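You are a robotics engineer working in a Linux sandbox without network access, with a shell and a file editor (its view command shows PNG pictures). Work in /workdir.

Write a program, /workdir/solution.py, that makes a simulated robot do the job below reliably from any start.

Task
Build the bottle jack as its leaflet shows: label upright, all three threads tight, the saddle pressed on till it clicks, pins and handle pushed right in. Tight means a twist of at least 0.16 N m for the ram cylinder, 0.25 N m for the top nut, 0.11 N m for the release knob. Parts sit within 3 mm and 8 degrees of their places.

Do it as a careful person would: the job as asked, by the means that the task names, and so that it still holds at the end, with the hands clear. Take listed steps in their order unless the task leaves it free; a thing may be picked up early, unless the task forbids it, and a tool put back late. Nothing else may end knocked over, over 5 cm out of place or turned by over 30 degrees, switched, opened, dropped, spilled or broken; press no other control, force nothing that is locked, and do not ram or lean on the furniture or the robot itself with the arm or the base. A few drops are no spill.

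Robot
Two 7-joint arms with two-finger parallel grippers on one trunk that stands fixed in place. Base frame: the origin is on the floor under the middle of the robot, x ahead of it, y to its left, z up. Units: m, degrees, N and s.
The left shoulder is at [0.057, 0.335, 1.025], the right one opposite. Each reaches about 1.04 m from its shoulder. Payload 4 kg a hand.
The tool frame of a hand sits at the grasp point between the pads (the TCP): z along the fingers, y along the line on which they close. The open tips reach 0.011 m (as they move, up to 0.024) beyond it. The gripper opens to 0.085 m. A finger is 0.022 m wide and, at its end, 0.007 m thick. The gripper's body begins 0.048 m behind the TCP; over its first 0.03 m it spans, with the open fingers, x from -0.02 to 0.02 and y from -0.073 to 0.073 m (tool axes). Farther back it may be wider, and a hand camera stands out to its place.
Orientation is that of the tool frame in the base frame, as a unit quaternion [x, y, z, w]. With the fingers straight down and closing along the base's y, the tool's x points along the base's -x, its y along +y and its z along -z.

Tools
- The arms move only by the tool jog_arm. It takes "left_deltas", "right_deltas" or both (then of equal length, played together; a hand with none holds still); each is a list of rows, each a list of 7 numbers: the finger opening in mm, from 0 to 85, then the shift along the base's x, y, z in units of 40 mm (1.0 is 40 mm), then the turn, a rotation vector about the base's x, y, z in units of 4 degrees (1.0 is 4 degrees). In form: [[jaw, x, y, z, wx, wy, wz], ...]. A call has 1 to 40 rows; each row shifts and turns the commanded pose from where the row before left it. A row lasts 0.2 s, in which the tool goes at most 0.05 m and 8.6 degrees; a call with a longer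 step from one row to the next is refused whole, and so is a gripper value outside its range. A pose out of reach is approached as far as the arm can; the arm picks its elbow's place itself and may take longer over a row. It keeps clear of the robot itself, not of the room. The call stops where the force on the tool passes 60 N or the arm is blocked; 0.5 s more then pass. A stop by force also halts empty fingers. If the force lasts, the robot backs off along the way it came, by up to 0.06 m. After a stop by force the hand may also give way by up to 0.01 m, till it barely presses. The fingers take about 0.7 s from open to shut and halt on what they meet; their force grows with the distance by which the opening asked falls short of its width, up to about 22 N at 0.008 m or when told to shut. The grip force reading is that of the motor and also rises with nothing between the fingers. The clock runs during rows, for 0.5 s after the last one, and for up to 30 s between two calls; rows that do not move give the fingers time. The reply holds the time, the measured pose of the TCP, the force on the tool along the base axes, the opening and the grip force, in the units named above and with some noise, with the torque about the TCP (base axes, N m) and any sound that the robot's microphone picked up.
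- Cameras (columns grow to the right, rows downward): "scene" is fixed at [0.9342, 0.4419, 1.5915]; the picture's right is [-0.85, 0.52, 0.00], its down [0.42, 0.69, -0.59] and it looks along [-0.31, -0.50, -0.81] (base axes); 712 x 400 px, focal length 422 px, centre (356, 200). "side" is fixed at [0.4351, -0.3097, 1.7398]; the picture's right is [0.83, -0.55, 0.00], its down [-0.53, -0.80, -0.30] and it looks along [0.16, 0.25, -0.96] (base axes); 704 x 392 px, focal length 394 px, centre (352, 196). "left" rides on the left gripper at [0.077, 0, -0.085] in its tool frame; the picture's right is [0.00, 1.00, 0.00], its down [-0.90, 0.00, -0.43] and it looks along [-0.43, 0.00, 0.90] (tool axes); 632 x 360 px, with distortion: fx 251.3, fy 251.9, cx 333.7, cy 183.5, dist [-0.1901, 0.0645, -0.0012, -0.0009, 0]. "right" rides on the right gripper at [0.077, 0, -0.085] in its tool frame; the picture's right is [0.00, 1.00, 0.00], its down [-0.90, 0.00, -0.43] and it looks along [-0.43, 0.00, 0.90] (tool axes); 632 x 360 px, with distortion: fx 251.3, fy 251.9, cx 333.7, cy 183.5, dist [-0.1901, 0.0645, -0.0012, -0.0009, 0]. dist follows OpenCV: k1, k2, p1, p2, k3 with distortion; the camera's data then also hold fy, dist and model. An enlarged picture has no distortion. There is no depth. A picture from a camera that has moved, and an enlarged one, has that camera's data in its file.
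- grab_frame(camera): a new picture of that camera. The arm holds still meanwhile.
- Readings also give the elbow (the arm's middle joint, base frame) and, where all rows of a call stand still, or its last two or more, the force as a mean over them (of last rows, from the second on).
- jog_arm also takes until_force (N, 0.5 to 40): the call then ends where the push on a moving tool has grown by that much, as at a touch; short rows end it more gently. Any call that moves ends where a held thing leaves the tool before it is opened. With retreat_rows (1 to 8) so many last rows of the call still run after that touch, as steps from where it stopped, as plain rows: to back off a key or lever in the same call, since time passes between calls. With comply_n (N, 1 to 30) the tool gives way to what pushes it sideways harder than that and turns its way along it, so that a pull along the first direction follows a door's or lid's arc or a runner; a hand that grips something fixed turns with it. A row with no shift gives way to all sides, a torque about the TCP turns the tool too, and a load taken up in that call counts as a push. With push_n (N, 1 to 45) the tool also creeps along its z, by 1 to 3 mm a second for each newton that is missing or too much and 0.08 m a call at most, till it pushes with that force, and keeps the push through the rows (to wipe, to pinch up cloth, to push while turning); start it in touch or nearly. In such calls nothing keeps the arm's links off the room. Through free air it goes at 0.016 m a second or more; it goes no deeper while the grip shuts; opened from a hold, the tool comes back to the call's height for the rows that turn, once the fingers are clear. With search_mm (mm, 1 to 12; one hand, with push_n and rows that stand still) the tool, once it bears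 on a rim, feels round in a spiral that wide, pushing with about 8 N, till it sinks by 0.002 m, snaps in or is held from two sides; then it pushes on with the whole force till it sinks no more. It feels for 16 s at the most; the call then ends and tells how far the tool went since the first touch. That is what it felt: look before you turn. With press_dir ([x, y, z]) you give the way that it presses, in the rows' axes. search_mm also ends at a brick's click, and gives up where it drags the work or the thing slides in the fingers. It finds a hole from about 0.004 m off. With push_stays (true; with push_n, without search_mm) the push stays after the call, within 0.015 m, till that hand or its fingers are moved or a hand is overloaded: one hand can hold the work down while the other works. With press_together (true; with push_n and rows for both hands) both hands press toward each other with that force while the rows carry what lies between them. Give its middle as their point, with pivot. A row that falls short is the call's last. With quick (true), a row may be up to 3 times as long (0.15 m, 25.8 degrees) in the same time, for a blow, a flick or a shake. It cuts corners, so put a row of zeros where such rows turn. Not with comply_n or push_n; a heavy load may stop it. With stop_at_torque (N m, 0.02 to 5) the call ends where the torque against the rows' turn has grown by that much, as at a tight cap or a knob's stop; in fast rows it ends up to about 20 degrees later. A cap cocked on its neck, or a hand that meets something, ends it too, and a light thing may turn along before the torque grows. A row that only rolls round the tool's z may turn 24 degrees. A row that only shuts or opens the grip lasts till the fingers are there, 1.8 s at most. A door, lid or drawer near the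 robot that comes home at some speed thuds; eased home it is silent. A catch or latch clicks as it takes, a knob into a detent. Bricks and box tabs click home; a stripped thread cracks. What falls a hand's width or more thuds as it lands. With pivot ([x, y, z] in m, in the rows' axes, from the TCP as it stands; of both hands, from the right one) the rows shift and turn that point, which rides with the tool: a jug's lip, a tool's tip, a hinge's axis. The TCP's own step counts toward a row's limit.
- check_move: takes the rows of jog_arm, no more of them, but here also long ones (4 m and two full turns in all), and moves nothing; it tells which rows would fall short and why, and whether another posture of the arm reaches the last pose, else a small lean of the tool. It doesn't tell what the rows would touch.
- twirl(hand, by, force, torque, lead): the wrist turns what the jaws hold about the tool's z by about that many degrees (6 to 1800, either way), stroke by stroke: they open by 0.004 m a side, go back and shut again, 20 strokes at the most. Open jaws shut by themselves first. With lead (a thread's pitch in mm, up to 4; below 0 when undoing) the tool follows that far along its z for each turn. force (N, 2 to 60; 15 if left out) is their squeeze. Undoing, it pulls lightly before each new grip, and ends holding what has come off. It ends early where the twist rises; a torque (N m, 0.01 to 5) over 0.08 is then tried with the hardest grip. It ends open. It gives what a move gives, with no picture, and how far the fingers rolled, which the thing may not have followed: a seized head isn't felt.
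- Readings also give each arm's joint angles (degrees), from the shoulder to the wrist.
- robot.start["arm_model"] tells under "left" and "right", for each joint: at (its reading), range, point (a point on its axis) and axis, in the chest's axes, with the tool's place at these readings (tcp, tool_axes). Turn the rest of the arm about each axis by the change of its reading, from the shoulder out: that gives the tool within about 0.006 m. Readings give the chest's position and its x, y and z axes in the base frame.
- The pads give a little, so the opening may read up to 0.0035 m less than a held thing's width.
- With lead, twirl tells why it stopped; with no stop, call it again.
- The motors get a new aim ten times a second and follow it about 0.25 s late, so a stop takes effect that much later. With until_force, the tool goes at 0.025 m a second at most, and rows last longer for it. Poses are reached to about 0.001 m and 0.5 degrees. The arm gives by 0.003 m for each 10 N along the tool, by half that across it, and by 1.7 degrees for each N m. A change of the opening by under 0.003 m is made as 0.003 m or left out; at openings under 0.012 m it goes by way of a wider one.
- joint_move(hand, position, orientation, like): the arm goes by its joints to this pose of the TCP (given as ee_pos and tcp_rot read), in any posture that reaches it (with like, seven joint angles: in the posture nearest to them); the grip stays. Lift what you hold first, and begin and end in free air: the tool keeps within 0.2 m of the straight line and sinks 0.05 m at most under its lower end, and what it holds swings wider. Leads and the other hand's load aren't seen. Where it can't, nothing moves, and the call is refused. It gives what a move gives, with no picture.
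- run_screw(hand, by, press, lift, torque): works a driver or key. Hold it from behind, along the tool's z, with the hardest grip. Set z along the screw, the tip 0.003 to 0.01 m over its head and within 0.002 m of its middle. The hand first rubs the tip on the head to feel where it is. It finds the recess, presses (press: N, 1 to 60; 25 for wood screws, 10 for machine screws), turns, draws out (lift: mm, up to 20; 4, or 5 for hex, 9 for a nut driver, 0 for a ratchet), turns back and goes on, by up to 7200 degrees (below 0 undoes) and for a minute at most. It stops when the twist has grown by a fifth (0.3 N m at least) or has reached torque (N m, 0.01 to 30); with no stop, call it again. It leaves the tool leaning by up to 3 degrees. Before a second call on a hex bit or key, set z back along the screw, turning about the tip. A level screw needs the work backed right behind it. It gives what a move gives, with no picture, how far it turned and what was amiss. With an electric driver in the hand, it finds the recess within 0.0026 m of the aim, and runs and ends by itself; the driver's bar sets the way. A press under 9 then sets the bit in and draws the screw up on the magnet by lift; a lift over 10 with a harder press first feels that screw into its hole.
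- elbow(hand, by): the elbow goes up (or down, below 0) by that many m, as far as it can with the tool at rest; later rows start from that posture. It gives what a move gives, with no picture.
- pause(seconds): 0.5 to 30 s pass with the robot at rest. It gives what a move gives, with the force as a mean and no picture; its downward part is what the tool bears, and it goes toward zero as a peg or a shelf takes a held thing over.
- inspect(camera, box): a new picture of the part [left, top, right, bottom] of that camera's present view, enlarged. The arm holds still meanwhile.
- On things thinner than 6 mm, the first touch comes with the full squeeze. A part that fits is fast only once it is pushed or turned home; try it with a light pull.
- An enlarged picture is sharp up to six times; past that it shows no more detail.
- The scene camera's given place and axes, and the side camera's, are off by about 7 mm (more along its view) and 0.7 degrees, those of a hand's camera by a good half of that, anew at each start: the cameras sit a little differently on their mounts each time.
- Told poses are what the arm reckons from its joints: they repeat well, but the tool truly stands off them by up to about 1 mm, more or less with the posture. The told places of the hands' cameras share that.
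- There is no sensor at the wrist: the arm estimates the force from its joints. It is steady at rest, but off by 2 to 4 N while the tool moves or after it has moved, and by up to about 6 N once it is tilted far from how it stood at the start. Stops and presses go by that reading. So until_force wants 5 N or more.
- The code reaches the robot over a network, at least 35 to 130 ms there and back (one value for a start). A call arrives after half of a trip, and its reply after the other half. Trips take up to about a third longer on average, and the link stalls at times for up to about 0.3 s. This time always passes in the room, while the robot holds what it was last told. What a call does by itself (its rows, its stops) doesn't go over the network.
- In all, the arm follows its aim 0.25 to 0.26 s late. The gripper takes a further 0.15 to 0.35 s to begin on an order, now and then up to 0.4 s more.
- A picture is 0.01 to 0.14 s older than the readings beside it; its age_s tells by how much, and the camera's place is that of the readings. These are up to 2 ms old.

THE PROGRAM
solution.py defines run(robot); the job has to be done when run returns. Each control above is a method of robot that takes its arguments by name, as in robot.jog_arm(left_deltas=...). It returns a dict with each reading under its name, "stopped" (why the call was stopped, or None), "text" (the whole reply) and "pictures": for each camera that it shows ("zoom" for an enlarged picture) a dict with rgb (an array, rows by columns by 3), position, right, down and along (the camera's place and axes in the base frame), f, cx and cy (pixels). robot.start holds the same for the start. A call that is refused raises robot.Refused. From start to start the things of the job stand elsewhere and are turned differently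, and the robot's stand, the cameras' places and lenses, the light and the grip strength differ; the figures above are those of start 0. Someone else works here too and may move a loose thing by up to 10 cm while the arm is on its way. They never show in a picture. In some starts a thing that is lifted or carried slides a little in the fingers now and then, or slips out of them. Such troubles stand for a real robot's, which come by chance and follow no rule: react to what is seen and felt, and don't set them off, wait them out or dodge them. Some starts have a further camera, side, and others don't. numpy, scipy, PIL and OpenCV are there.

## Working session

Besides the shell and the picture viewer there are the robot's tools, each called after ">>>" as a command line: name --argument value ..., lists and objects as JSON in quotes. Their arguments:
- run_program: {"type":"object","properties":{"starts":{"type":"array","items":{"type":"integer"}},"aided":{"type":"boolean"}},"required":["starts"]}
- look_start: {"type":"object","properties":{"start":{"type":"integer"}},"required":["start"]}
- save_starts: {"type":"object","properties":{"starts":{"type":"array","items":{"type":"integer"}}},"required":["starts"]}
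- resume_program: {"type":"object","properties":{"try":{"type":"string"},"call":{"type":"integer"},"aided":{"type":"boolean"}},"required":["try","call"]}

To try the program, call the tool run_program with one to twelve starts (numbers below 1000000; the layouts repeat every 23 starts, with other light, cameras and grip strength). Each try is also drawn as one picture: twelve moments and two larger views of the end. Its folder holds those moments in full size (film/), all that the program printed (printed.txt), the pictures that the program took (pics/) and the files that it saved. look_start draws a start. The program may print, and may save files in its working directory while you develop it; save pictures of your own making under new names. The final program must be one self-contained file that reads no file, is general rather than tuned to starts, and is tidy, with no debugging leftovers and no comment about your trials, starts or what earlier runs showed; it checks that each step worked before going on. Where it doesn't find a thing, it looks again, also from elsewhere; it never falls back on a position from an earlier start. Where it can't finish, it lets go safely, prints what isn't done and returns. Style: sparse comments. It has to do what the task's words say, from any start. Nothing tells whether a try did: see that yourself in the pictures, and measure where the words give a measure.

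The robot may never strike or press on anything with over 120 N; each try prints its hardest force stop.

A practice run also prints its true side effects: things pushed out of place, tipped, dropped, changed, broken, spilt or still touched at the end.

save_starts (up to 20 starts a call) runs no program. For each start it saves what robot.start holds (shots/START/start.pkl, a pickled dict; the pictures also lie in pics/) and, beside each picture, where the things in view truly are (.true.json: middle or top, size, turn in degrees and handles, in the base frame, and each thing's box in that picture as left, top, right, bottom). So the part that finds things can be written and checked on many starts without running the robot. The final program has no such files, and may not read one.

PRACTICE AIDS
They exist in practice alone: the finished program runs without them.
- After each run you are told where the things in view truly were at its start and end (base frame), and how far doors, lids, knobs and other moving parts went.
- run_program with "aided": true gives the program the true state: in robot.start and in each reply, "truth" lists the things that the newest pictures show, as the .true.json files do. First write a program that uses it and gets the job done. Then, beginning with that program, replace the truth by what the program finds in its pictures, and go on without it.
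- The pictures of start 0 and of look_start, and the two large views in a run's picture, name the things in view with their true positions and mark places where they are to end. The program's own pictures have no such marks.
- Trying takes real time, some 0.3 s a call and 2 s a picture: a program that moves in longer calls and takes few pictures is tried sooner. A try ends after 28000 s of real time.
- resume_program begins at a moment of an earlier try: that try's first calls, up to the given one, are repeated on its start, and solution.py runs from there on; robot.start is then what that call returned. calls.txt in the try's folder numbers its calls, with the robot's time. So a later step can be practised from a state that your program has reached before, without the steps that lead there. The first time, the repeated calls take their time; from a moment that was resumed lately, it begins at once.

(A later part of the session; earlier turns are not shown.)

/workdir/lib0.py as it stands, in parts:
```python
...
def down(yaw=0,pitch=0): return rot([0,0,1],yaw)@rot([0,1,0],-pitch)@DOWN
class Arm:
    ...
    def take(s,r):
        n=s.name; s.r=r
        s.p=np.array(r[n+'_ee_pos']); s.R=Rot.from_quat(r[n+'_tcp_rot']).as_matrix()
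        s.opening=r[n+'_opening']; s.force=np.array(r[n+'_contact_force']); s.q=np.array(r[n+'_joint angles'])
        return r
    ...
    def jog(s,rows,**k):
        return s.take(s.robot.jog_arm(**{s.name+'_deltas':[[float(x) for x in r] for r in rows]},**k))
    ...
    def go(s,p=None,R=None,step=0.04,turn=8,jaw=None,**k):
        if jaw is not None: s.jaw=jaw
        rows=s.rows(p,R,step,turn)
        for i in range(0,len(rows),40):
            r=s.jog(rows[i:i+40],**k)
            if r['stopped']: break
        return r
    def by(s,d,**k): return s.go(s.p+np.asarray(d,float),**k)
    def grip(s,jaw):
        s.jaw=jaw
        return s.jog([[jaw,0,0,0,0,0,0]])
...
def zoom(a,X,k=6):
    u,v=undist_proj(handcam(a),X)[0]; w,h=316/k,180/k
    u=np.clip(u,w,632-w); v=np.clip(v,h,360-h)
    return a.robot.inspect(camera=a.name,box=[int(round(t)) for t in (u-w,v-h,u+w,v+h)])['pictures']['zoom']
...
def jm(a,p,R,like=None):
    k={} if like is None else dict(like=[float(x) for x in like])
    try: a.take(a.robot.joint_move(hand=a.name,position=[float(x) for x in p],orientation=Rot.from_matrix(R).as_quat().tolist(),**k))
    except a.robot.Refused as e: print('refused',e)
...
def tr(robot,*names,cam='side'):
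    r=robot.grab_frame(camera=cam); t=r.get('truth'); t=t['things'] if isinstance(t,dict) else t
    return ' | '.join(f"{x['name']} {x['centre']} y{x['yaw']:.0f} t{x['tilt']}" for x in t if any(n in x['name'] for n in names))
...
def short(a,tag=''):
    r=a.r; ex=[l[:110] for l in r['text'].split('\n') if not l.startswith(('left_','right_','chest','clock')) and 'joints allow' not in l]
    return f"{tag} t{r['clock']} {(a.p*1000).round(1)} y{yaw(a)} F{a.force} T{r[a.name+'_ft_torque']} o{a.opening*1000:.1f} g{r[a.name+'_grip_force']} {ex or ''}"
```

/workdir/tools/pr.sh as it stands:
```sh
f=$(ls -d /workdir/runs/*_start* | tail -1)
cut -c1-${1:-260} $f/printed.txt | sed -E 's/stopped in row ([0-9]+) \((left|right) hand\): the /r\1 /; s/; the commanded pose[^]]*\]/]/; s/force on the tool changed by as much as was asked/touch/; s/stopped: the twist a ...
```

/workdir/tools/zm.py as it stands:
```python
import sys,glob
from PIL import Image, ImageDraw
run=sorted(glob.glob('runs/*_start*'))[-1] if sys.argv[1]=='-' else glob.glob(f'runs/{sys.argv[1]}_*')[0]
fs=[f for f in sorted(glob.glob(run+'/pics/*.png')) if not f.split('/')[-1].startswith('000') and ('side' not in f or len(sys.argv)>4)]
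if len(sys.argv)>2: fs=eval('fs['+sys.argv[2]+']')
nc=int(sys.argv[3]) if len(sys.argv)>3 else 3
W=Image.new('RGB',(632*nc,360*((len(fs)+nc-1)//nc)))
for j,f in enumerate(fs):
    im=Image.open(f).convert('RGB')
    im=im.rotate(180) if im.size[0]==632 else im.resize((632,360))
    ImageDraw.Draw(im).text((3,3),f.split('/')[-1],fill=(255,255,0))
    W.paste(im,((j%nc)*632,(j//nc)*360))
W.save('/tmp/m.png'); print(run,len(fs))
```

```bash
cd /workdir; cat > /tmp/e.py <<'E'
def run(robot):
    A=Arm(robot,'right'); L=Arm(robot,'left'); L.jaw=0
    O=np.array([0.598,-0.0055,0.74]); Z=np.array([0,0,1.])
    L.jog([[0,0,0,0,0,0,0]]*2,search_mm=3,push_n=9,press_dir=[0,0,-1]); print(short(L,'search'),tr(robot,'jack ram','base')); print(L.r['text'][-400:])
    L.go([L.p[0],L.p[1],0.89],step=0.005,until_force=8); print(short(L,'down'),tr(robot,'jack ram','cyl'))
    L.grip(40); print(short(L,'open'),tr(robot,'jack ram'))
    L.by([0,0,0.15]); L.go([0.45,0.3,1.05],down(0))
    C=np.array([0.470,-0.123,0.753]); R=down(-128+120,0)
    for k in range(3):
        A.grip(62); A.go(C+[0,0,0.10],R); A.go(C+[0,0,0.021],R,step=0.02,until_force=8); print(short(A,'at'))
        A.grip(30); print(short(A,'grip'),tr(robot,'nut'))
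        A.by([0,0,0.03],step=0.01); print(short(A,'up'),tr(robot,'nut'))
        A.by([0,0,0.17]); print(short(A,'up'),tr(robot,'nut'))
        if A.opening>0.04: break
    A.go(O+[0,0,0.165+0.034+0.01],down(0)); print(short(A,'over'),tr(robot,'nut')); zoom(A,O+[0,0,.165],3)
    A.by([0,0,-0.07],step=0.003,until_force=8); print(short(A,'down'),tr(robot,'nut','oil')); zoom(A,O+[0,0,.134],3)
    for i in range(4):
        A.take(robot.twirl(hand='right',by=540,force=15,torque=0.36,lead=1.5)); print(short(A,'twirl'),tr(robot,'nut','oil','base'))
        if 'stopped' in A.r['text']: break
    for tq in (0.25,0.36,0.5):
        A.take(robot.twirl(hand='right',by=60,force=15,torque=tq,lead=1.5)); print(short(A,tq),tr(robot,'nut','oil','base'))
    A.jaw=62; A.by([0,0,0.08]); zoom(A,O+[0,0,.15],4)
E
cat lib0.py /tmp/e.py > solution.py
```

```text
(no output)
```

>>> resume_program --try "runs/025_start14" --call 174 --aided true

```text
start 14: the program ran to its end; ended at 654 s after 37 calls; force stops 0; side effects: bj ram on the floor; bj lever on the floor; picture: runs/026_start14/film.png
truly, at the start (base frame, m): tank o-ring middle [0.53, 0.159, 0.769], turned -90.0 degrees; oil tank middle [0.697, 0.04, 0.79], turned -44.0 degrees; jack ram middle [0.63, 0.255, 0.82], turned -90.0 degrees; wiper ring middle [0.542, 0.254, 0.769], turned -90.0 degrees; pump plunger middle [0.575, -0.228, 0.786], turned -92.0 degrees; pump lever middle [0.395, 0.041, 0.753], turned 146.0 degrees; clevis pin middle [0.453, -0.227, 0.775], turned -92.0 degrees; clevis pin middle [0.451, -0.285, 0.775], turned -92.0 degrees; jack handle middle [0.532, -0.357, 0.778], turned -2.0 degrees; ram cylinder middle [0.706, -0.113, 0.756], turned -48.0 degrees; top nut middle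 [0.47, -0.123, 0.753], turned -128.0 degrees; jack saddle middle [0.635, -0.23, 0.758], turned -92.0 degrees; release knob middle [0.62, -0.142, 0.753], turned 12.0 degrees; jack parts board middle [0.622, 0.203, 0.755], turned -90.0 degrees; jack parts board middle [0.534, -0.292, 0.759], turned -92.0 degrees; jack base middle [0.589, -0.04, 0.788], turned -90.0 degrees
truly, at the end (base frame, m): tank o-ring middle [0.598, -0.005, 0.761], turned -91.0 degrees; oil tank middle [0.598, -0.006, 0.813], turned -90.0 degrees; jack ram middle [0.184, 0.242, 0.012], turned -5.0 degrees; wiper ring middle [0.542, 0.254, 0.769], turned -90.0 degrees; pump plunger middle [0.575, -0.228, 0.786], turned -92.0 degrees; pump lever middle [0.152, 0.25, 0.011], turned 89.0 degrees; clevis pin middle [0.453, -0.227, 0.775], turned -92.0 degrees; clevis pin middle [0.451, -0.285, 0.775], turned -92.0 degrees; jack handle middle [0.532, -0.357, 0.778], turned -2.0 degrees; ram cylinder middle [0.598, -0.005, 0.815], turned -179.0 degrees; top nut middle [0.598, -0.006, 0.876], turned -174.0 degrees; jack saddle middle [0.635, -0.23, 0.758], turned -92.0 degrees; release knob middle [0.554, -0.049, 0.771], turned 71.0 degrees; jack base middle [0.588, -0.039, 0.788], turned -91.0 degrees; jack parts board middle [0.622, 0.204, 0.755], turned -90.0 degrees; o-ring carton middle [0.459, 0.426, 0.75], turned -4.0 degrees
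 y-128 t0
up t503.4 [ 469.6 -123.5  804.3] y-8.0 F[-1.1  0.4 -3.3] T[-0.16, -0.26, 0.01] o44.0 g34.9  top nut [0.47, -0.123, 0.783] y-128 t0
up t505.4 [ 469.1 -123.5  975. ] y-8.0 F[ 0.2  0.4 -4.2] T[-0.15, -0.16, -0.13] o44.0 g35.0  top nut [0.47, -0.123, 0.954] y-128 t0
over t507.2 [601.5 -11.  951.3] y-0.2 F[-1.  -7.4  1.2] T[-0.33, -0.15, -0.08] o44.0 g34.7  top nut [0.602, -0.011, 0.93] y-120 t1
down t511.7 [597.9  -5.8 901.4] y-0.0 F[ 1.   1.6 -2.6] T[-0.23, 0.17, -0.05] o44.0 g34.6 ['heard: thud, thud, thud', 'stopped in row 18 (right hand): the force on the tool changed by as much as was asked; the commanded pose now '] oil tank [0.598, -0.006, 0.813] y-90 t0 | top nut [0.598, -0.006, 0.88] y-120 t0
twirl t549.5 [598.   -6.  899.7] y-180.0 F[ 0.2  0.2 -1.1] T[-0.26, -0.01, -0.01] o66.9 g0.1 ['fingers rolled: 540.0', 'strokes: 4'] oil tank [0.598, -0.006, 0.813] y-90 t0 | top nut [0.598, -0.005, 0.878] y60 t0 | jack base [0.588, -0.039, 0.788] y-91 t0
twirl t598.1 [598.1  -5.8 898. ] y179.8 F[ 0.1  0.6 -0.9] T[-0.19, -0.11, -0.09] o66.9 g0.0 ['fingers rolled: 540.0', 'strokes: 5'] oil tank [0.598, -0.006, 0.813] y-90 t0 | top nut [0.598, -0.006, 0.876] y-120 t0 | jack base [0.588, -0.039, 0.788] y-91 t0
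twirl t613.5 [598.2  -6.2 897.8] y-159.8 F[ 0.7  0.8 -1.1] T[-0.15, 0.09, -0.18] o66.9 g0.0 ['fingers rolled: 27.0', 'strokes: 2', 'stopped: the twist at the wrist rose to the torque asked for'] oil tank [0.598, -0.006, 0.813] y-90 t0 | top nut [0.598, -0.006, 0.876] y-160 t0 | jack base [0.588, -0.039, 0.788] y-91 t0
0.25 t626.5 [598.3  -6.1 897.9] y-161.2 F[ 0.8  1.  -1.6] T[-0.16, 0.05, 0.08] o66.9 g0.1 ['fingers rolled: 1.0', 'strokes: 2', 'stopped: the twist at the wrist rose to the torque asked for'] oil tank [0.598, -0.006, 0.813] y-90 t0 | top nut [0.598, -0.006, 0.876] y-162 t0 | jack base [0.588, -0.039, 0.788] y-91 t0
0.36 t639.6 [598.2  -6.1 898. ] y-162.9 F[ 0.1  0.1 -1.8] T[-0.16, -0.07, -0.08] o66.9 g0.1 ['fingers rolled: 0.0', 'strokes: 2', 'stopped: the twist at the wrist rose to the torque asked for'] oil tank [0.598, -0.006, 0.813] y-90 t0 | top nut [0.598, -0.006, 0.876] y-163 t0 | jack base [0.588, -0.039, 0.788] y-91 t0
0.5 t652.8 [597.8  -6.  898. ] y-174.0 F[1.  0.1 0.3] T[-0.16, 0.01, -0.12] o66.9 g0.1 ['fingers rolled: 1.0', 'strokes: 2', 'stopped: the twist at the wrist rose to the torque asked for'] oil tank [0.598, -0.006, 0.813] y-90 t0 | top nut [0.598, -0.006, 0.876] y-174 t0 | jack base [0.588, -0.039, 0.788] y-91 t0
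```

```bash
cd /workdir; sh tools/pr.sh 330 | grep -v '^right_\|^left_\|^chest' ; python3 tools/zm.py - -3: ; tail -1 runs/026_start14/calls.txt
```

```text
search t485.6 [ 593.    -6.6 1015.4] y2.2 F[-0.7  2.8  3.2] T[-0.34, 0.09, -0.15] o24.1 g35.3 ['the left tool went since the first touch: [0.0009, -0.0013, -0.0001]'] jack ram [0.6, -0.006, 0.948] y-84 t1 | jack base [0.588, -0.04, 0.788] y-91 t0
-0.22, 0.0]
left joints allow a turn about the tool's z of: [70.0, -360.0]
the left tool went since the first touch: [0.0009, -0.0013, -0.0001]
down t487.0 [ 592.9   -7.1 1015.4] y1.5 F[-0.3  2.2  0.8] T[-0.33, 0.28, -0.08] o24.1 g34.7 ['r3 touch] jack ram [0.6, -0.007, 0.949] y-85 t1 | ram cylinder [0.598, -0.006, 0.815] y-171 t0
open t489.5 [ 592.5   -8.5 1014.5] y1.1 F[-0.8  0.7  0.2] T[-0.2, -0.01, -0.04] o40.3 g0.0  jack ram [0.575, -0.001, 0.94] y-90 t20
at t500.4 [ 469.6 -123.   774. ] y-7.9 F[0.4 0.2 0.5] T[0.08, 0.01, 0.07] o62.4 g0.1 
grip t501.9 [ 469.6 -123.2  774.2] y-7.9 F[ 0.4 -0.2  0.1] T[0.04, 0.1, 0.01] o44.0 g35.1  top nut [0.47, -0.123, 0.753] y-128 t0
up t503.4 [ 469.6 -123.5  804.3] y-8.0 F[-1.1  0.4 -3.3] T[-0.16, -0.26, 0.01] o44.0 g34.9  top nut [0.47, -0.123, 0.783] y-128 t0
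up t505.4 [ 469.1 -123.5  975. ] y-8.0 F[ 0.2  0.4 -4.2] T[-0.15, -0.16, -0.13] o44.0 g35.0  top nut [0.47, -0.123, 0.954] y-128 t0
over t507.2 [601.5 -11.  951.3] y-0.2 F[-1.  -7.4  1.2] T[-0.33, -0.15, -0.08] o44.0 g34.7  top nut [0.602, -0.011, 0.93] y-120 t1
down t511.7 [597.9  -5.8 901.4] y-0.0 F[ 1.   1.6 -2.6] T[-0.23, 0.17, -0.05] o44.0 g34.6 ['heard: thud, thud, thud', 'r18 touch] oil tank [0.598, -0.006, 0.813] y-90 t0 | top nut [0.598, -0.006, 0.88] y-120 t0
twirl t549.5 [598.   -6.  899.7] y-180.0 F[ 0.2  0.2 -1.1] T[-0.26, -0.01, -0.01] o66.9 g0.1 ['fingers rolled: 540.0', 'strokes: 4'] oil tank [0.598, -0.006, 0.813] y-90 t0 | top nut [0.598, -0.005, 0.878] y60 t0 | jack base [0.588, -0.039, 0.788] y-91 t0
twirl t598.1 [598.1  -5.8 898. ] y179.8 F[ 0.1  0.6 -0.9] T[-0.19, -0.11, -0.09] o66.9 g0.0 ['fingers rolled: 540.0', 'strokes: 5'] oil tank [0.598, -0.006, 0.813] y-90 t0 | top nut [0.598, -0.006, 0.876] y-120 t0 | jack base [0.588, -0.039, 0.788] y-91 t0
twirl t613.5 [598.2  -6.2 897.8] y-159.8 F[ 0.7  0.8 -1.1] T[-0.15, 0.09, -0.18] o66.9 g0.0 ['fingers rolled: 27.0', 'strokes: 2', ' rose to the torque asked for'] oil tank [0.598, -0.006, 0.813] y-90 t0 | top nut [0.598, -0.006, 0.876] y-160 t0 | jack base [0.588, -0.039, 0.788] y-91 t0
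0.25 t626.5 [598.3  -6.1 897.9] y-161.2 F[ 0.8  1.  -1.6] T[-0.16, 0.05, 0.08] o66.9 g0.1 ['fingers rolled: 1.0', 'strokes: 2', ' rose to the torque asked for'] oil tank [0.598, -0.006, 0.813] y-90 t0 | top nut [0.598, -0.006, 0.876] y-162 t0 | jack base [0.588, -0.039, 0.788] y-91 t0
0.36 t639.6 [598.2  -6.1 898. ] y-162.9 F[ 0.1  0.1 -1.8] T[-0.16, -0.07, -0.08] o66.9 g0.1 ['fingers rolled: 0.0', 'strokes: 2', ' rose to the torque asked for'] oil tank [0.598, -0.006, 0.813] y-90 t0 | top nut [0.598, -0.006, 0.876] y-163 t0 | jack base [0.588, -0.039, 0.788] y-91 t0
0.5 t652.8 [597.8  -6.  898. ] y-174.0 F[1.  0.1 0.3] T[-0.16, 0.01, -0.12] o66.9 g0.1 ['fingers rolled: 1.0', 'strokes: 2', ' rose to the torque asked for'] oil tank [0.598, -0.006, 0.813] y-90 t0 | top nut [0.598, -0.006, 0.876] y-174 t0 | jack base [0.588, -0.039, 0.788] y-91 t0
runs/026_start14 3
211 654.3 s inspect
```

View /tmp/m.png

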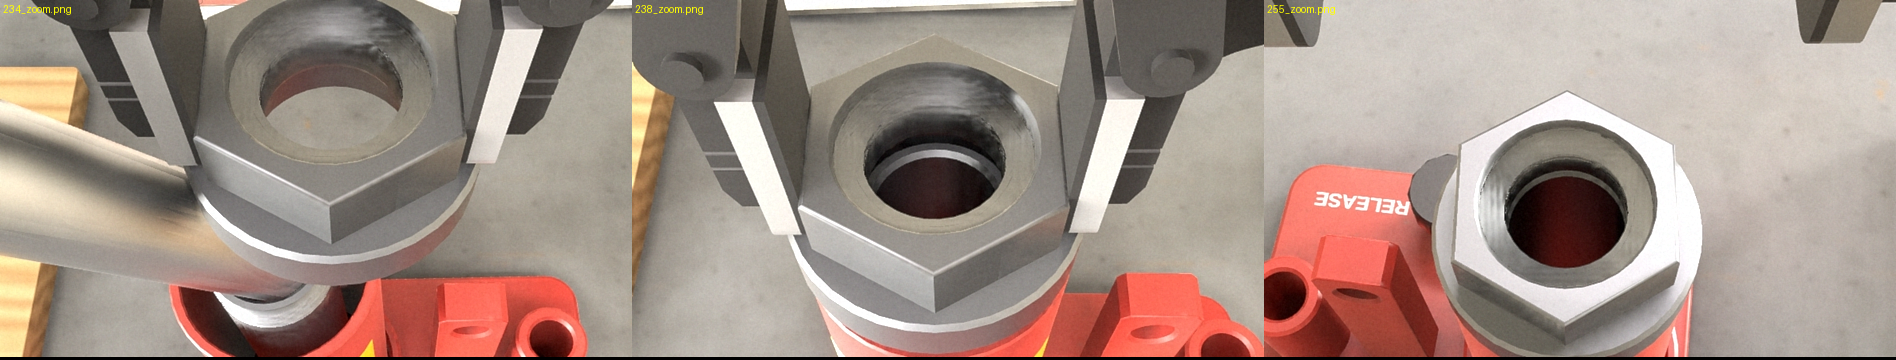

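```bash
cd /workdir; cat > /tmp/e.py <<'E'
def run(robot):
    A=Arm(robot,'right'); L=Arm(robot,'left'); L.jaw=0
    O=np.array([0.598,-0.0055,0.74]); Z=np.array([0,0,1.])
    L.by([-0.002,0,-0.005]); print(short(L,'over'),tr(robot,'jack ram'))
    L.go([L.p[0],L.p[1],0.89],step=0.005,until_force=8); print(short(L,'down'),tr(robot,'jack ram','cyl'))
    if L.p[2]>0.91: return
    L.grip(40); print(short(L,'open'),tr(robot,'jack ram'))
    L.by([0,0,0.15]); L.go([0.45,0.3,1.05],down(0))
    C=np.array([0.470,-0.123,0.753]); R=down(-128+120,0)
    for k in range(3):
        A.grip(62); A.go(C+[0,0,0.10],R); A.go(C+[0,0,0.021],R,step=0.02,until_force=8); print(short(A,'at'))
        A.grip(30)
        A.by([0,0,0.03],step=0.01)
        A.by([0,0,0.17]); print(short(A,'up'),tr(robot,'nut'))
        if A.opening>0.04: break
    A.go(O+[0,0,0.165+0.034+0.01],down(0)); print(short(A,'over'),tr(robot,'nut')); zoom(A,O+[0,0,.165],3)
    A.by([0,0,-0.07],step=0.003,until_force=8); print(short(A,'down'),tr(robot,'nut','oil')); zoom(A,O+[0,0,.134],3)
    if A.p[2]>0.905: return
    for i in range(4):
        A.take(robot.twirl(hand='right',by=1440,force=15,torque=0.36,lead=1.5)); print(short(A,'twirl'),tr(robot,'nut','oil','base'))
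        if 'stopped' in A.r['text']: break
    A.jaw=62; A.by([0,0,0.08]); zoom(A,O+[0,0,.15],4)
    A.go([0.42,-0.3,1.05]); jm(A,A.p,down(0),like=[-9,18,-45,87,13,80,143])
    c=np.array([0.542,0.254,0.769])
    for k in range(3):
        L.go([c[0],c[1],0.84],down(0),jaw=42); L.go([c[0],c[1],0.7834],step=0.01)
        L.grip(32.6); print(short(L,'grip'),tr(robot,'wiper'))
        L.by([0,0,0.015],step=0.004); print(short(L,'up'),tr(robot,'wiper'))
        L.grip(29.5); print(short(L,'squeeze'),tr(robot,'wiper'))
        L.by([0,0,0.045],step=0.01); t=tr(robot,'wiper'); print(short(L,'up'),t); zoom(L,L.p-[0,0,.015],4)
        if float(t.split(',')[2].split(']')[0])>0.78: break
    L.by([0,0,0.12]); L.go([O[0],O[1],0.935]); print(short(L,'over'),tr(robot,'wiper')); zoom(L,O+[0,0,.165],4)
E
cat lib0.py /tmp/e.py > solution.py
```

```text
(no output)
```

>>> resume_program --try "runs/025_start14" --call 173 --aided true

```text
start 14: the program ran to its end; ended at 642 s after 66 calls; force stops 0; side effects: none; picture: runs/027_start14/film.png
truly, at the start (base frame, m): tank o-ring middle [0.53, 0.159, 0.769], turned -90.0 degrees; oil tank middle [0.697, 0.04, 0.79], turned -44.0 degrees; jack ram middle [0.63, 0.255, 0.82], turned -90.0 degrees; wiper ring middle [0.542, 0.254, 0.769], turned -90.0 degrees; pump plunger middle [0.575, -0.228, 0.786], turned -92.0 degrees; pump lever middle [0.395, 0.041, 0.753], turned 146.0 degrees; clevis pin middle [0.453, -0.227, 0.775], turned -92.0 degrees; clevis pin middle [0.451, -0.285, 0.775], turned -92.0 degrees; jack handle middle [0.532, -0.357, 0.778], turned -2.0 degrees; ram cylinder middle [0.706, -0.113, 0.756], turned -48.0 degrees; top nut middle [0.47, -0.123, 0.753], turned -128.0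 degrees; jack saddle middle [0.635, -0.23, 0.758], turned -92.0 degrees; release knob middle [0.62, -0.142, 0.753], turned 12.0 degrees; jack parts board middle [0.622, 0.203, 0.755], turned -90.0 degrees; jack parts board middle [0.534, -0.292, 0.759], turned -92.0 degrees; jack base middle [0.589, -0.04, 0.788], turned -90.0 degrees
truly, at the end (base frame, m): tank o-ring middle [0.598, -0.006, 0.761], turned -91.0 degrees; oil tank middle [0.599, -0.005, 0.813], turned -91.0 degrees; jack ram middle [0.598, -0.006, 0.83], turned -91.0 degrees; wiper ring middle [0.542, 0.253, 0.769], turned -91.0 degrees; pump plunger middle [0.575, -0.228, 0.786], turned -92.0 degrees; pump lever middle [0.395, 0.041, 0.753], turned 146.0 degrees; clevis pin middle [0.453, -0.227, 0.775], turned -92.0 degrees; clevis pin middle [0.451, -0.285, 0.775], turned -92.0 degrees; jack handle middle [0.532, -0.357, 0.778], turned -2.0 degrees; ram cylinder middle [0.599, -0.006, 0.815], turned -167.0 degrees; top nut middle [0.599, -0.006, 0.876], turned 176.0 degrees; jack saddle middle [0.635, -0.23, 0.758], turned -92.0 degrees; release knob middle [0.555, -0.049, 0.771], turned 69.0 degrees; jack base middle [0.588, -0.04, 0.788], turned -91.0 degrees; jack parts board middle [0.622, 0.203, 0.755], turned -90.0 degrees; jack parts board middle [0.534, -0.292, 0.759], turned -92.0 degrees
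 0.   1.2 -3.8] T[-0.22, -0.07, -0.03] o44.0 g34.9 ['stopped in row 20 (right hand): the force on the tool changed by as much as was asked; the commanded pose now '] oil tank [0.599, -0.005, 0.813] y-90 t0 | top nut [0.598, -0.006, 0.88] y-120 t0
twirl t566.3 [598.9  -5.9 899.2] y49.9 F[1.5 0.1 0.1] T[-0.04, 0.09, -0.01] o66.9 g0.1 ['fingers rolled: 1030.0', 'strokes: 6'] oil tank [0.599, -0.005, 0.813] y-90 t0 | top nut [0.598, -0.006, 0.876] y-70 t0 | jack base [0.588, -0.04, 0.788] y-91 t0
twirl t593.4 [598.5  -5.9 898.4] y175.5 F[ 0.9  1.8 -1.9] T[-0.39, 0.02, -0.06] o66.9 g0.0 ['fingers rolled: 98.0', 'strokes: 3', 'stopped: the twist at the wrist rose to the torque asked for'] oil tank [0.599, -0.005, 0.813] y-91 t0 | top nut [0.599, -0.006, 0.876] y176 t0 | jack base [0.588, -0.04, 0.788] y-91 t0
grip t613.4 [542.6 254.  783.9] y-0.1 F[0.3 1.  0.3] T[-0.36, 0.15, 0.16] o33.3 g2.3  wiper ring [0.542, 0.254, 0.769] y-90 t0
up t615.0 [542.2 254.3 799. ] y-0.1 F[ 1.3  1.5 -0.1] T[-0.33, 0.35, -0.09] o32.8 g0.7  wiper ring [0.542, 0.254, 0.782] y-90 t0
squeeze t616.4 [542.2 254.2 799. ] y-0.1 F[ 1.4  1.5 -0.1] T[-0.32, 0.37, -0.09] o28.8 g0.1  wiper ring [0.542, 0.254, 0.769] y-90 t0
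up t618.1 [542.7 254.6 844.3] y-0.1 F[-0.6  1.4  0.8] T[-0.46, 0.05, -0.25] o28.8 g0.0  wiper ring [0.542, 0.254, 0.769] y-90 t0
grip t622.9 [542.7 253.9 783.1] y0.5 F[0.7 0.1 1.3] T[-0.01, 0.3, 0.04] o33.3 g1.1  wiper ring [0.542, 0.254, 0.769] y-90 t0
up t624.5 [542.5 253.9 799.1] y0.5 F[-0.8  0.1 -0.1] T[-0.17, 0.03, -0.18] o32.8 g0.1  wiper ring [0.542, 0.254, 0.782] y-90 t0
squeeze t625.9 [542.4 254.  798.1] y0.5 F[-1.2  0.2  1. ] T[-0.23, -0.06, -0.12] o28.8 g0.0  wiper ring [0.542, 0.254, 0.769] y-90 t0
up t627.6 [543.  253.9 844.2] y0.5 F[-0.4  0.3 -0.7] T[-0.21, -0.03, -0.15] o28.8 g0.0  wiper ring [0.542, 0.254, 0.769] y-90 t0
grip t632.1 [541.9 252.8 783.9] y-0.3 F[0.  0.6 2. ] T[-0.15, -0.08, 0.08] o33.3 g1.0  wiper ring [0.541, 0.253, 0.769] y-91 t0
up t633.6 [542.3 254.1 799. ] y-0.3 F[-0.3 -0.5 -0.1] T[-0.02, -0.08, -0.26] o33.3 g0.8  wiper ring [0.542, 0.254, 0.783] y-91 t1
squeeze t635.3 [542.3 253.8 798.8] y-0.3 F[ 0.1  0.8 -1.3] T[-0.22, 0.01, -0.26] o29.1 g0.0  wiper ring [0.542, 0.253, 0.769] y-91 t0
up t637.1 [542.2 253.9 844.3] y-0.3 F[ 0.2  0.1 -1.3] T[-0.11, -0.08, -0.19] o29.1 g0.0  wiper ring [0.542, 0.253, 0.769] y-91 t0
over t641.3 [597.7  -3.8 935.7] y-0.3 F[0.7 0.3 0.2] T[-0.25, 0.24, -0.07] o29.1 g0.2  wiper ring [0.542, 0.253, 0.769] y-91 t0
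```

```bash
cd /workdir; sh tools/pr.sh 280 | head -8 ; python3 tools/zm.py - -6: ; tail -1 runs/027_start14/calls.txt
```

```text
over t468.1 [ 589.6   -6.8 1023.9] y0.2 F[ 0.5 -0.7 -5.5] T[-0.05, 0.16, 0.17] o24.1 g35.3  jack ram [0.597, -0.007, 0.957] y-90 t1
down t474.3 [591.   -5.7 900.2] y0.2 F[ 0.6  1.4 -0.9] T[-0.35, 0.42, 0.22] o24.1 g34.7 ['r27 touch] jack ram [0.598, -0.006, 0.833] y-90 t0 | ram cylinder [0.598, -0.006, 0.815]
open t475.6 [590.3  -6.7 900.6] y0.2 F[1.3 3.  0.3] T[-0.73, 0.49, -0.18] o40.3 g0.1  jack ram [0.598, -0.006, 0.83] y-90 t0
at t486.6 [ 470.7 -123.5  774.6] y-8.0 F[-0.9  0.8  0.1] T[-0.2, -0.18, 0.2] o62.4 g0.1 
up t491.1 [ 470.4 -123.9  975.2] y-8.1 F[ 0.5  0.3 -4.5] T[-0.15, 0.0, 0.0] o44.0 g35.0  top nut [0.47, -0.123, 0.953] y-128 t0
over t493.0 [598.1  -4.9 948.5] y0.1 F[-1.3  0.5 -2.6] T[0.01, -0.37, 0.01] o44.0 g35.0  top nut [0.597, -0.005, 0.927] y-120 t1
down t497.9 [598.7  -5.9 902.3] y0.0 F[ 0.   1.2 -3.8] T[-0.22, -0.07, -0.03] o44.0 g34.9 ['r20 touch] oil tank [0.599, -0.005, 0.813] y-90 t0 | top nut [0.598, -0.006, 0.88] y-1
twirl t566.3 [598.9  -5.9 899.2] y49.9 F[1.5 0.1 0.1] T[-0.04, 0.09, -0.01] o66.9 g0.1 ['fingers rolled: 1030.0', 'strokes: 6'] oil tank [0.599, -0.005, 0.813] y-90 t0 | top nut [0.598, -0.006, 0.876] y-70 t0 | jack base [0.588, -0.04, 0.788] y-91 t0
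runs/027_start14 6
239 641.6 s inspect
```

View /tmp/m.png

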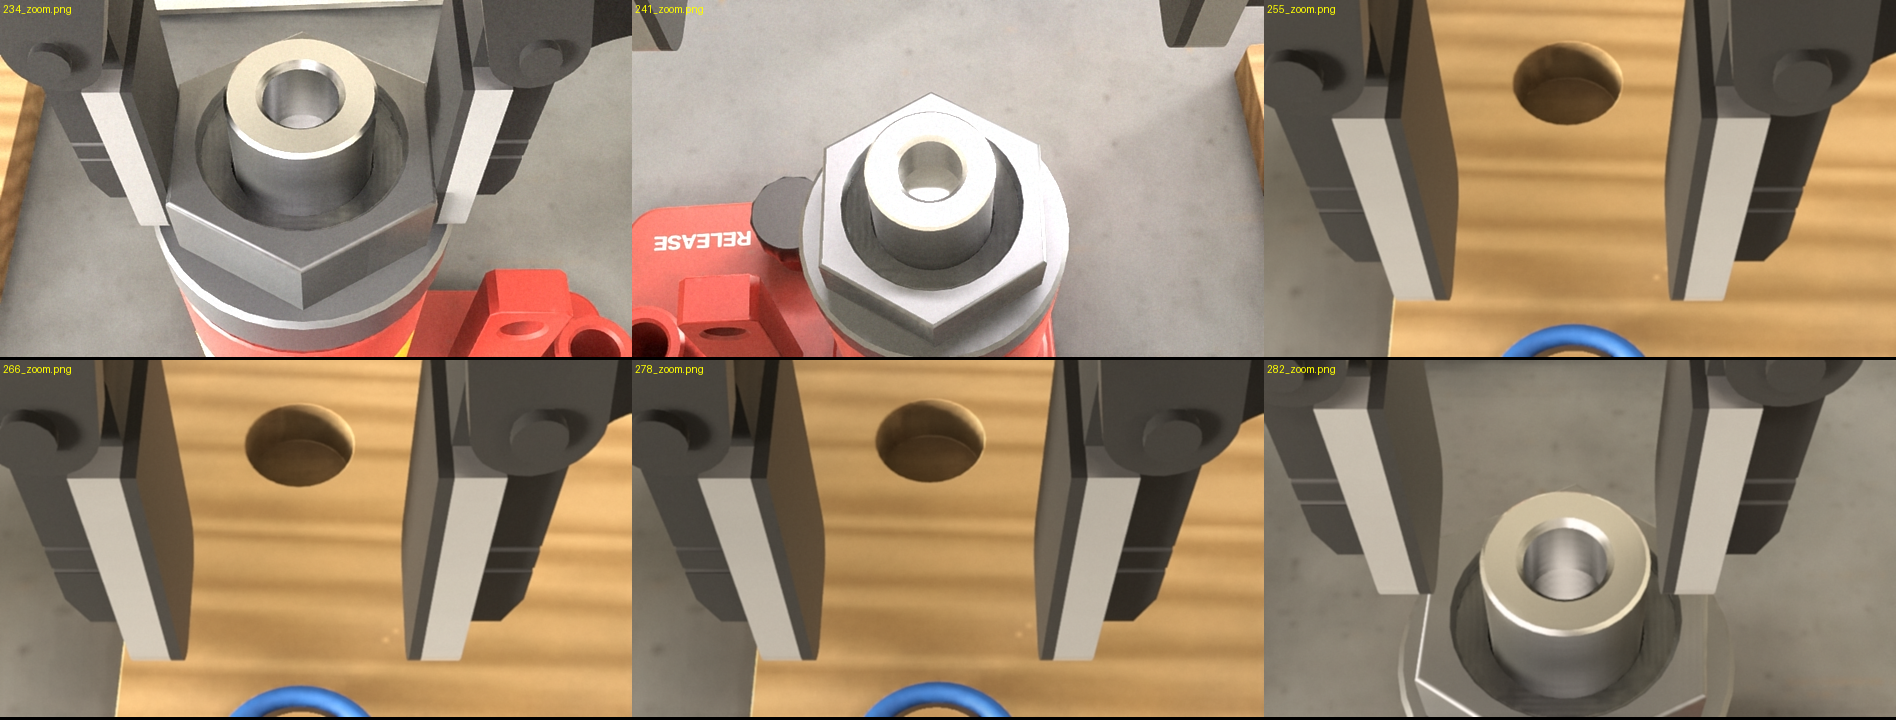

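```bash
cd /workdir; grep -n "" runs/027_start14/calls.txt | sed -n 196,206p;  cat > /tmp/e.py <<'E'
def run(robot):
    A=Arm(robot,'right'); L=Arm(robot,'left'); L.jaw=40
    c=np.array([0.542,0.254,0.769])
    def z():
        t=tr(robot,'wiper'); return t[11:]
    for ask in (33,32.6,32.2,31.8,31.4,31,30.4,29.5):
        L.go([c[0],c[1],0.81],down(0),jaw=42); L.go([c[0],c[1],0.7834],step=0.01)
        L.grip(ask); s=f"{ask} o{L.opening*1000:.1f} g{L.r['left_grip_force']}"
        L.by([0,0,0.02],step=0.004); s+=f" | up o{L.opening*1000:.1f} g{L.r['left_grip_force']} z{L.p[2]:.4f} "+z(); zoom(L,L.p-[0,0,.015],5)
        for k in range(3):
            L.by([0,0,0.03],step=0.03); L.by([0,0,-0.03],step=0.03)
        L.take(robot.pause(seconds=10))
        s+=' | '+z()
        L.go([c[0],c[1],0.787],step=0.005); L.grip(42); print(s,'|',z())
E
cat lib0.py /tmp/e.py > solution.py
```

```text
196:196 566.4 s grab_frame
197:197 593.4 s twirl
198:198 593.6 s grab_frame
199:199 594.8 s jog_arm
200:200 594.9 s inspect
201:201 598.1 s jog_arm
202:202 608.4 s joint_move
203:203 610.4 s jog_arm
204:204 612.2 s jog_arm
205:205 613.4 s jog_arm
206:206 613.6 s grab_frame
```

>>> resume_program --try "runs/027_start14" --call 203 --aided true

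```text
start 14: the program ran to its end; ended at 820 s after 136 calls; force stops 0; side effects: none; picture: runs/028_start14/film.png
truly, at the start (base frame, m): tank o-ring middle [0.53, 0.159, 0.769], turned -90.0 degrees; oil tank middle [0.697, 0.04, 0.79], turned -44.0 degrees; jack ram middle [0.63, 0.255, 0.82], turned -90.0 degrees; wiper ring middle [0.542, 0.254, 0.769], turned -90.0 degrees; pump plunger middle [0.575, -0.228, 0.786], turned -92.0 degrees; pump lever middle [0.395, 0.041, 0.753], turned 146.0 degrees; clevis pin middle [0.453, -0.227, 0.775], turned -92.0 degrees; clevis pin middle [0.451, -0.285, 0.775], turned -92.0 degrees; jack handle middle [0.532, -0.357, 0.778], turned -2.0 degrees; ram cylinder middle [0.706, -0.113, 0.756], turned -48.0 degrees; top nut middle [0.47, -0.123, 0.753], turned -128.0 degrees; jack saddle middle [0.635, -0.23, 0.758], turned -92.0 degrees; release knob middle [0.62, -0.142, 0.753], turned 12.0 degrees; jack parts board middle [0.622, 0.203, 0.755], turned -90.0 degrees; jack parts board middle [0.534, -0.292, 0.759], turned -92.0 degrees; jack base middle [0.589, -0.04, 0.788], turned -90.0 degrees
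truly, at the end (base frame, m): oil tank middle [0.599, -0.005, 0.813], turned -91.0 degrees; jack ram middle [0.598, -0.006, 0.83], turned -91.0 degrees; wiper ring middle [0.543, 0.252, 0.768], turned -89.0 degrees; pump plunger middle [0.575, -0.228, 0.786], turned -92.0 degrees; pump lever middle [0.395, 0.041, 0.753], turned 146.0 degrees; clevis pin middle [0.453, -0.227, 0.775], turned -92.0 degrees; clevis pin middle [0.451, -0.285, 0.775], turned -92.0 degrees; jack handle middle [0.532, -0.357, 0.778], turned -2.0 degrees; ram cylinder middle [0.599, -0.006, 0.815], turned -167.0 degrees; top nut middle [0.599, -0.006, 0.876], turned 176.0 degrees; jack saddle middle [0.635, -0.23, 0.758], turned -92.0 degrees; release knob middle [0.555, -0.049, 0.771], turned 69.0 degrees; jack parts board middle [0.613, 0.205, 0.755], turned -90.0 degrees; paste tin middle [0.559, 0.426, 0.749], turned -90.0 degrees; o-ring carton middle [0.459, 0.426, 0.75], turned -4.0 degrees; gland bush middle [0.649, 0.426, 0.75], turned -90.0 degrees
33 o33.6 g0.0 | up o33.6 g0.1 z0.8035 [0.543, 0.254, 0.784] y-90 t0 | [0.542, 0.254, 0.784] y-90 t0 | [0.542, 0.254, 0.769] y-91 t0
32.6 o33.3 g1.9 | up o32.8 g0.5 z0.8032 [0.543, 0.254, 0.787] y-91 t1 | [0.543, 0.254, 0.787] y-91 t1 | [0.542, 0.254, 0.769] y-91 t0
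32.2 o32.8 g0.1 | up o32.8 g0.3 z0.8023 [0.536, 0.254, 0.79] y-74 t20 | [0.536, 0.254, 0.79] y-74 t20 | [0.536, 0.253, 0.769] y-73 t15
31.8 o32.5 g2.7 | up o31.9 g0.1 z0.8028 [0.536, 0.254, 0.787] y-72 t18 | [0.536, 0.254, 0.787] y-72 t18 | [0.536, 0.253, 0.769] y-73 t15
31.4 o32.5 g2.3 | up o31.6 g0.2 z0.8032 [0.536, 0.254, 0.769] y-73 t18 | [0.536, 0.254, 0.769] y-73 t18 | [0.533, 0.249, 0.767] y-70 t28
31 o33.3 g7.1 | up o30.8 g0.1 z0.8031 [0.543, 0.247, 0.768] y-99 t34 | [0.543, 0.247, 0.768] y-99 t34 | [0.542, 0.245, 0.767] y-95 t29
30.4 o34.7 g12.9 | up o30.5 g0.1 z0.8037 [0.542, 0.25, 0.768] y-106 t32 | [0.542, 0.25, 0.768] y-106 t32 | [0.542, 0.249, 0.768] y-98 t31
29.5 o34.4 g17.1 | up o34.4 g16.8 z0.8020 [0.541, 0.251, 0.791] y-92 t50 | [0.538, 0.253, 0.787] y-84 t33 | [0.543, 0.252, 0.768] y-89 t32
```

```bash
cd /workdir; python3 tools/zm.py - : ; tail -1 runs/028_start14/calls.txt
```

```text
runs/028_start14 8
339 819.5 s grab_frame
```

View /tmp/m.png

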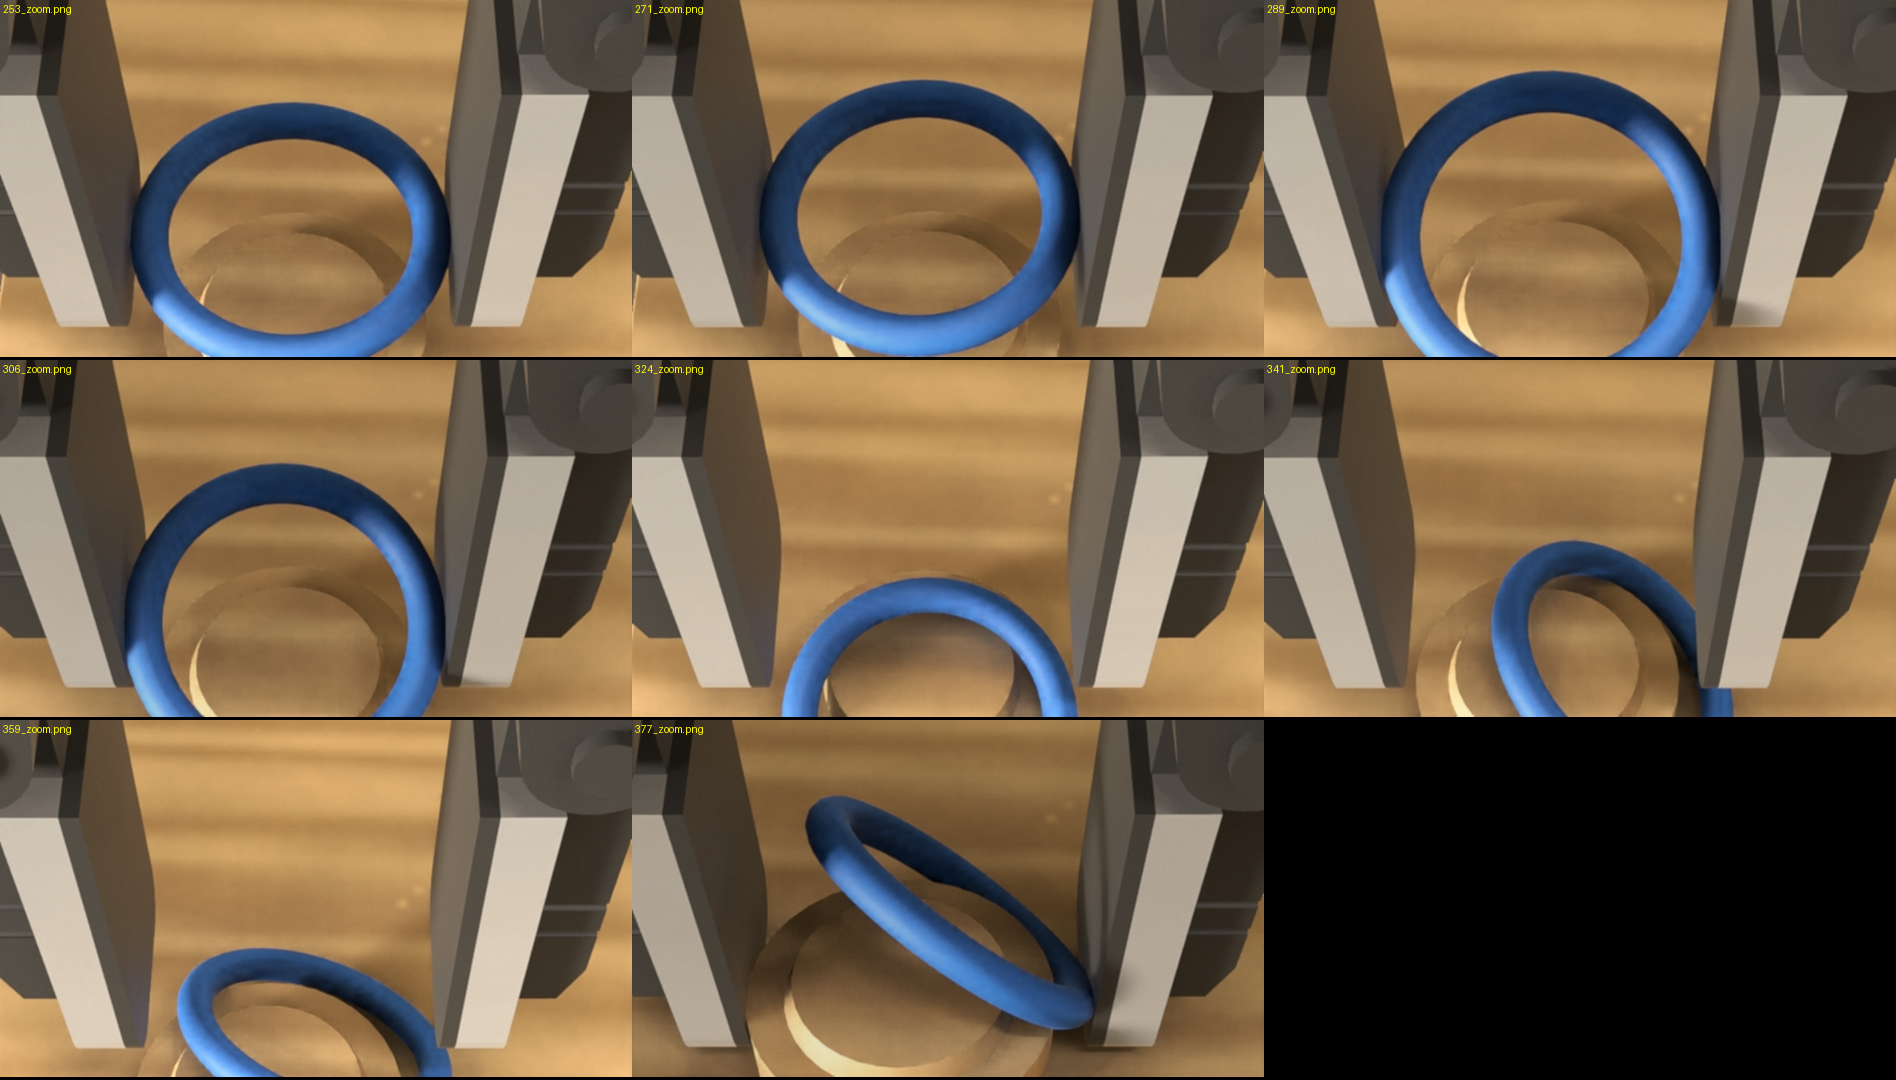

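```bash
cd /workdir; cat > /tmp/e.py <<'E'
def run(robot):
    A=Arm(robot,'right'); L=Arm(robot,'left'); L.jaw=40
    c=np.array([0.542,0.254,0.769])
    def z():
        t=tr(robot,'wiper'); return t[11:]
    def yw(): return float(z().split('y')[1].split()[0])
    for off,ask in ((15,32.2),(15,31.8),(15,31.4),(15,31.8),(15,31),(7,31.8),(22,31.8),(0,31.8),(15,30)):
        y=(yw()+90+off+10)%30-10
        L.go([c[0],c[1],0.80],down(y),jaw=42); L.go([c[0],c[1],0.7834],step=0.01)
        L.grip(ask); s=f"{off} {ask} o{L.opening*1000:.1f} g{L.r['left_grip_force']} "+z()
        L.by([0,0,0.02],step=0.004); s+=f" | up o{L.opening*1000:.1f} g{L.r['left_grip_force']} z{L.p[2]:.4f} "+z(); zoom(L,L.p-[0,0,.015],5)
        for k in range(2):
            L.by([0,0,0.03],step=0.03); L.by([0,0,-0.03],step=0.03)
        s+=' | '+z()
        L.go([c[0],c[1],0.786],step=0.005); L.grip(42); print(s,'|',z())
E
cat lib0.py /tmp/e.py > solution.py
```

```text
(no output)
```

>>> resume_program --try "runs/027_start14" --call 203 --aided true

```text
start 14: the program ran to its end; ended at 726 s after 144 calls; force stops 0; side effects: none; picture: runs/029_start14/film.png
truly, at the start (base frame, m): tank o-ring middle [0.53, 0.159, 0.769], turned -90.0 degrees; oil tank middle [0.697, 0.04, 0.79], turned -44.0 degrees; jack ram middle [0.63, 0.255, 0.82], turned -90.0 degrees; wiper ring middle [0.542, 0.254, 0.769], turned -90.0 degrees; pump plunger middle [0.575, -0.228, 0.786], turned -92.0 degrees; pump lever middle [0.395, 0.041, 0.753], turned 146.0 degrees; clevis pin middle [0.453, -0.227, 0.775], turned -92.0 degrees; clevis pin middle [0.451, -0.285, 0.775], turned -92.0 degrees; jack handle middle [0.532, -0.357, 0.778], turned -2.0 degrees; ram cylinder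 middle [0.706, -0.113, 0.756], turned -48.0 degrees; top nut middle [0.47, -0.123, 0.753], turned -128.0 degrees; jack saddle middle [0.635, -0.23, 0.758], turned -92.0 degrees; release knob middle [0.62, -0.142, 0.753], turned 12.0 degrees; jack parts board middle [0.622, 0.203, 0.755], turned -90.0 degrees; jack parts board middle [0.534, -0.292, 0.759], turned -92.0 degrees; jack base middle [0.589, -0.04, 0.788], turned -90.0 degrees
truly, at the end (base frame, m): oil tank middle [0.599, -0.005, 0.813], turned -91.0 degrees; jack ram middle [0.598, -0.006, 0.83], turned -91.0 degrees; wiper ring middle [0.543, 0.254, 0.769], turned -124.0 degrees; pump plunger middle [0.575, -0.228, 0.786], turned -92.0 degrees; pump lever middle [0.395, 0.041, 0.753], turned 146.0 degrees; clevis pin middle [0.453, -0.227, 0.775], turned -92.0 degrees; clevis pin middle [0.451, -0.285, 0.775], turned -92.0 degrees; jack handle middle [0.532, -0.357, 0.778], turned -2.0 degrees; top nut middle [0.599, -0.006, 0.876], turned 176.0 degrees; jack saddle middle [0.635, -0.23, 0.758], turned -92.0 degrees; release knob middle [0.555, -0.049, 0.771], turned 69.0 degrees; jack parts board middle [0.621, 0.204, 0.755], turned -90.0 degrees; paste tin middle [0.559, 0.426, 0.749], turned -90.0 degrees; o-ring carton middle [0.459, 0.426, 0.75], turned -4.0 degrees; gland bush middle [0.649, 0.426, 0.75], turned -90.0 degrees; seal kit box inner wall middle [0.549, 0.53, 0.741], turned to -0.0 degrees (shut 90.0, open 0.0)
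truly, parts that move: seal kit box inner wall turns from 90 (shut) to 0 (open) degrees: -0 at the start, -0 to -0 on the way, -0 at the end
15 32.2 o32.8 g1.0 [0.542, 0.254, 0.769] y-90 t0 | up o32.5 g0.0 z0.8034 [0.542, 0.254, 0.769] y-90 t0 | [0.542, 0.254, 0.769] y-90 t0 | [0.542, 0.254, 0.769] y-88 t0
15 31.8 o32.8 g3.1 [0.542, 0.254, 0.769] y-88 t0 | up o31.6 g0.1 z0.8027 [0.542, 0.254, 0.786] y-88 t0 | [0.542, 0.254, 0.786] y-88 t0 | [0.542, 0.254, 0.769] y-88 t0
15 31.4 o32.8 g3.3 [0.542, 0.254, 0.769] y-87 t0 | up o22.4 g1.6 z0.7939 [0.543, 0.253, 0.771] y-89 t2 | [0.542, 0.254, 0.769] y-92 t0 | [0.541, 0.252, 0.769] y-84 t2
15 31.8 o32.8 g0.8 [0.541, 0.254, 0.769] y-86 t0 | up o32.8 g0.9 z0.8038 [0.541, 0.254, 0.789] y-86 t0 | [0.542, 0.254, 0.789] y-86 t0 | [0.541, 0.255, 0.769] y-86 t0
15 31 o32.8 g4.5 [0.541, 0.253, 0.771] y-87 t6 | up o30.0 g0.1 z0.7991 [0.541, 0.253, 0.769] y-86 t0 | [0.541, 0.253, 0.769] y-86 t0 | [0.544, 0.241, 0.783] y-165 t91
7 31.8 o32.8 g0.9 [0.542, 0.253, 0.772] y-122 t13 | up o32.5 g0.4 z0.8031 [0.542, 0.253, 0.791] y-122 t11 | [0.542, 0.253, 0.79] y-122 t11 | [0.542, 0.254, 0.769] y-121 t1
22 31.8 o33.3 g4.7 [0.542, 0.254, 0.769] y-121 t1 | up o31.9 g0.1 z0.8030 [0.542, 0.254, 0.783] y-121 t1 | [0.541, 0.254, 0.783] y-121 t1 | [0.543, 0.254, 0.769] y-122 t0
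0 31.8 o33.3 g3.8 [0.543, 0.253, 0.769] y-122 t0 | up o31.9 g0.1 z0.8029 [0.543, 0.253, 0.786] y-123 t1 | [0.542, 0.253, 0.786] y-123 t1 | [0.543, 0.254, 0.769] y-123 t2
15 30 o33.3 g10.0 [0.543, 0.254, 0.769] y-123 t2 | up o29.1 g0.1 z0.7975 [0.543, 0.254, 0.769] y-123 t0 | [0.543, 0.254, 0.769] y-123 t0 | [0.543, 0.254, 0.769] y-124 t0
```

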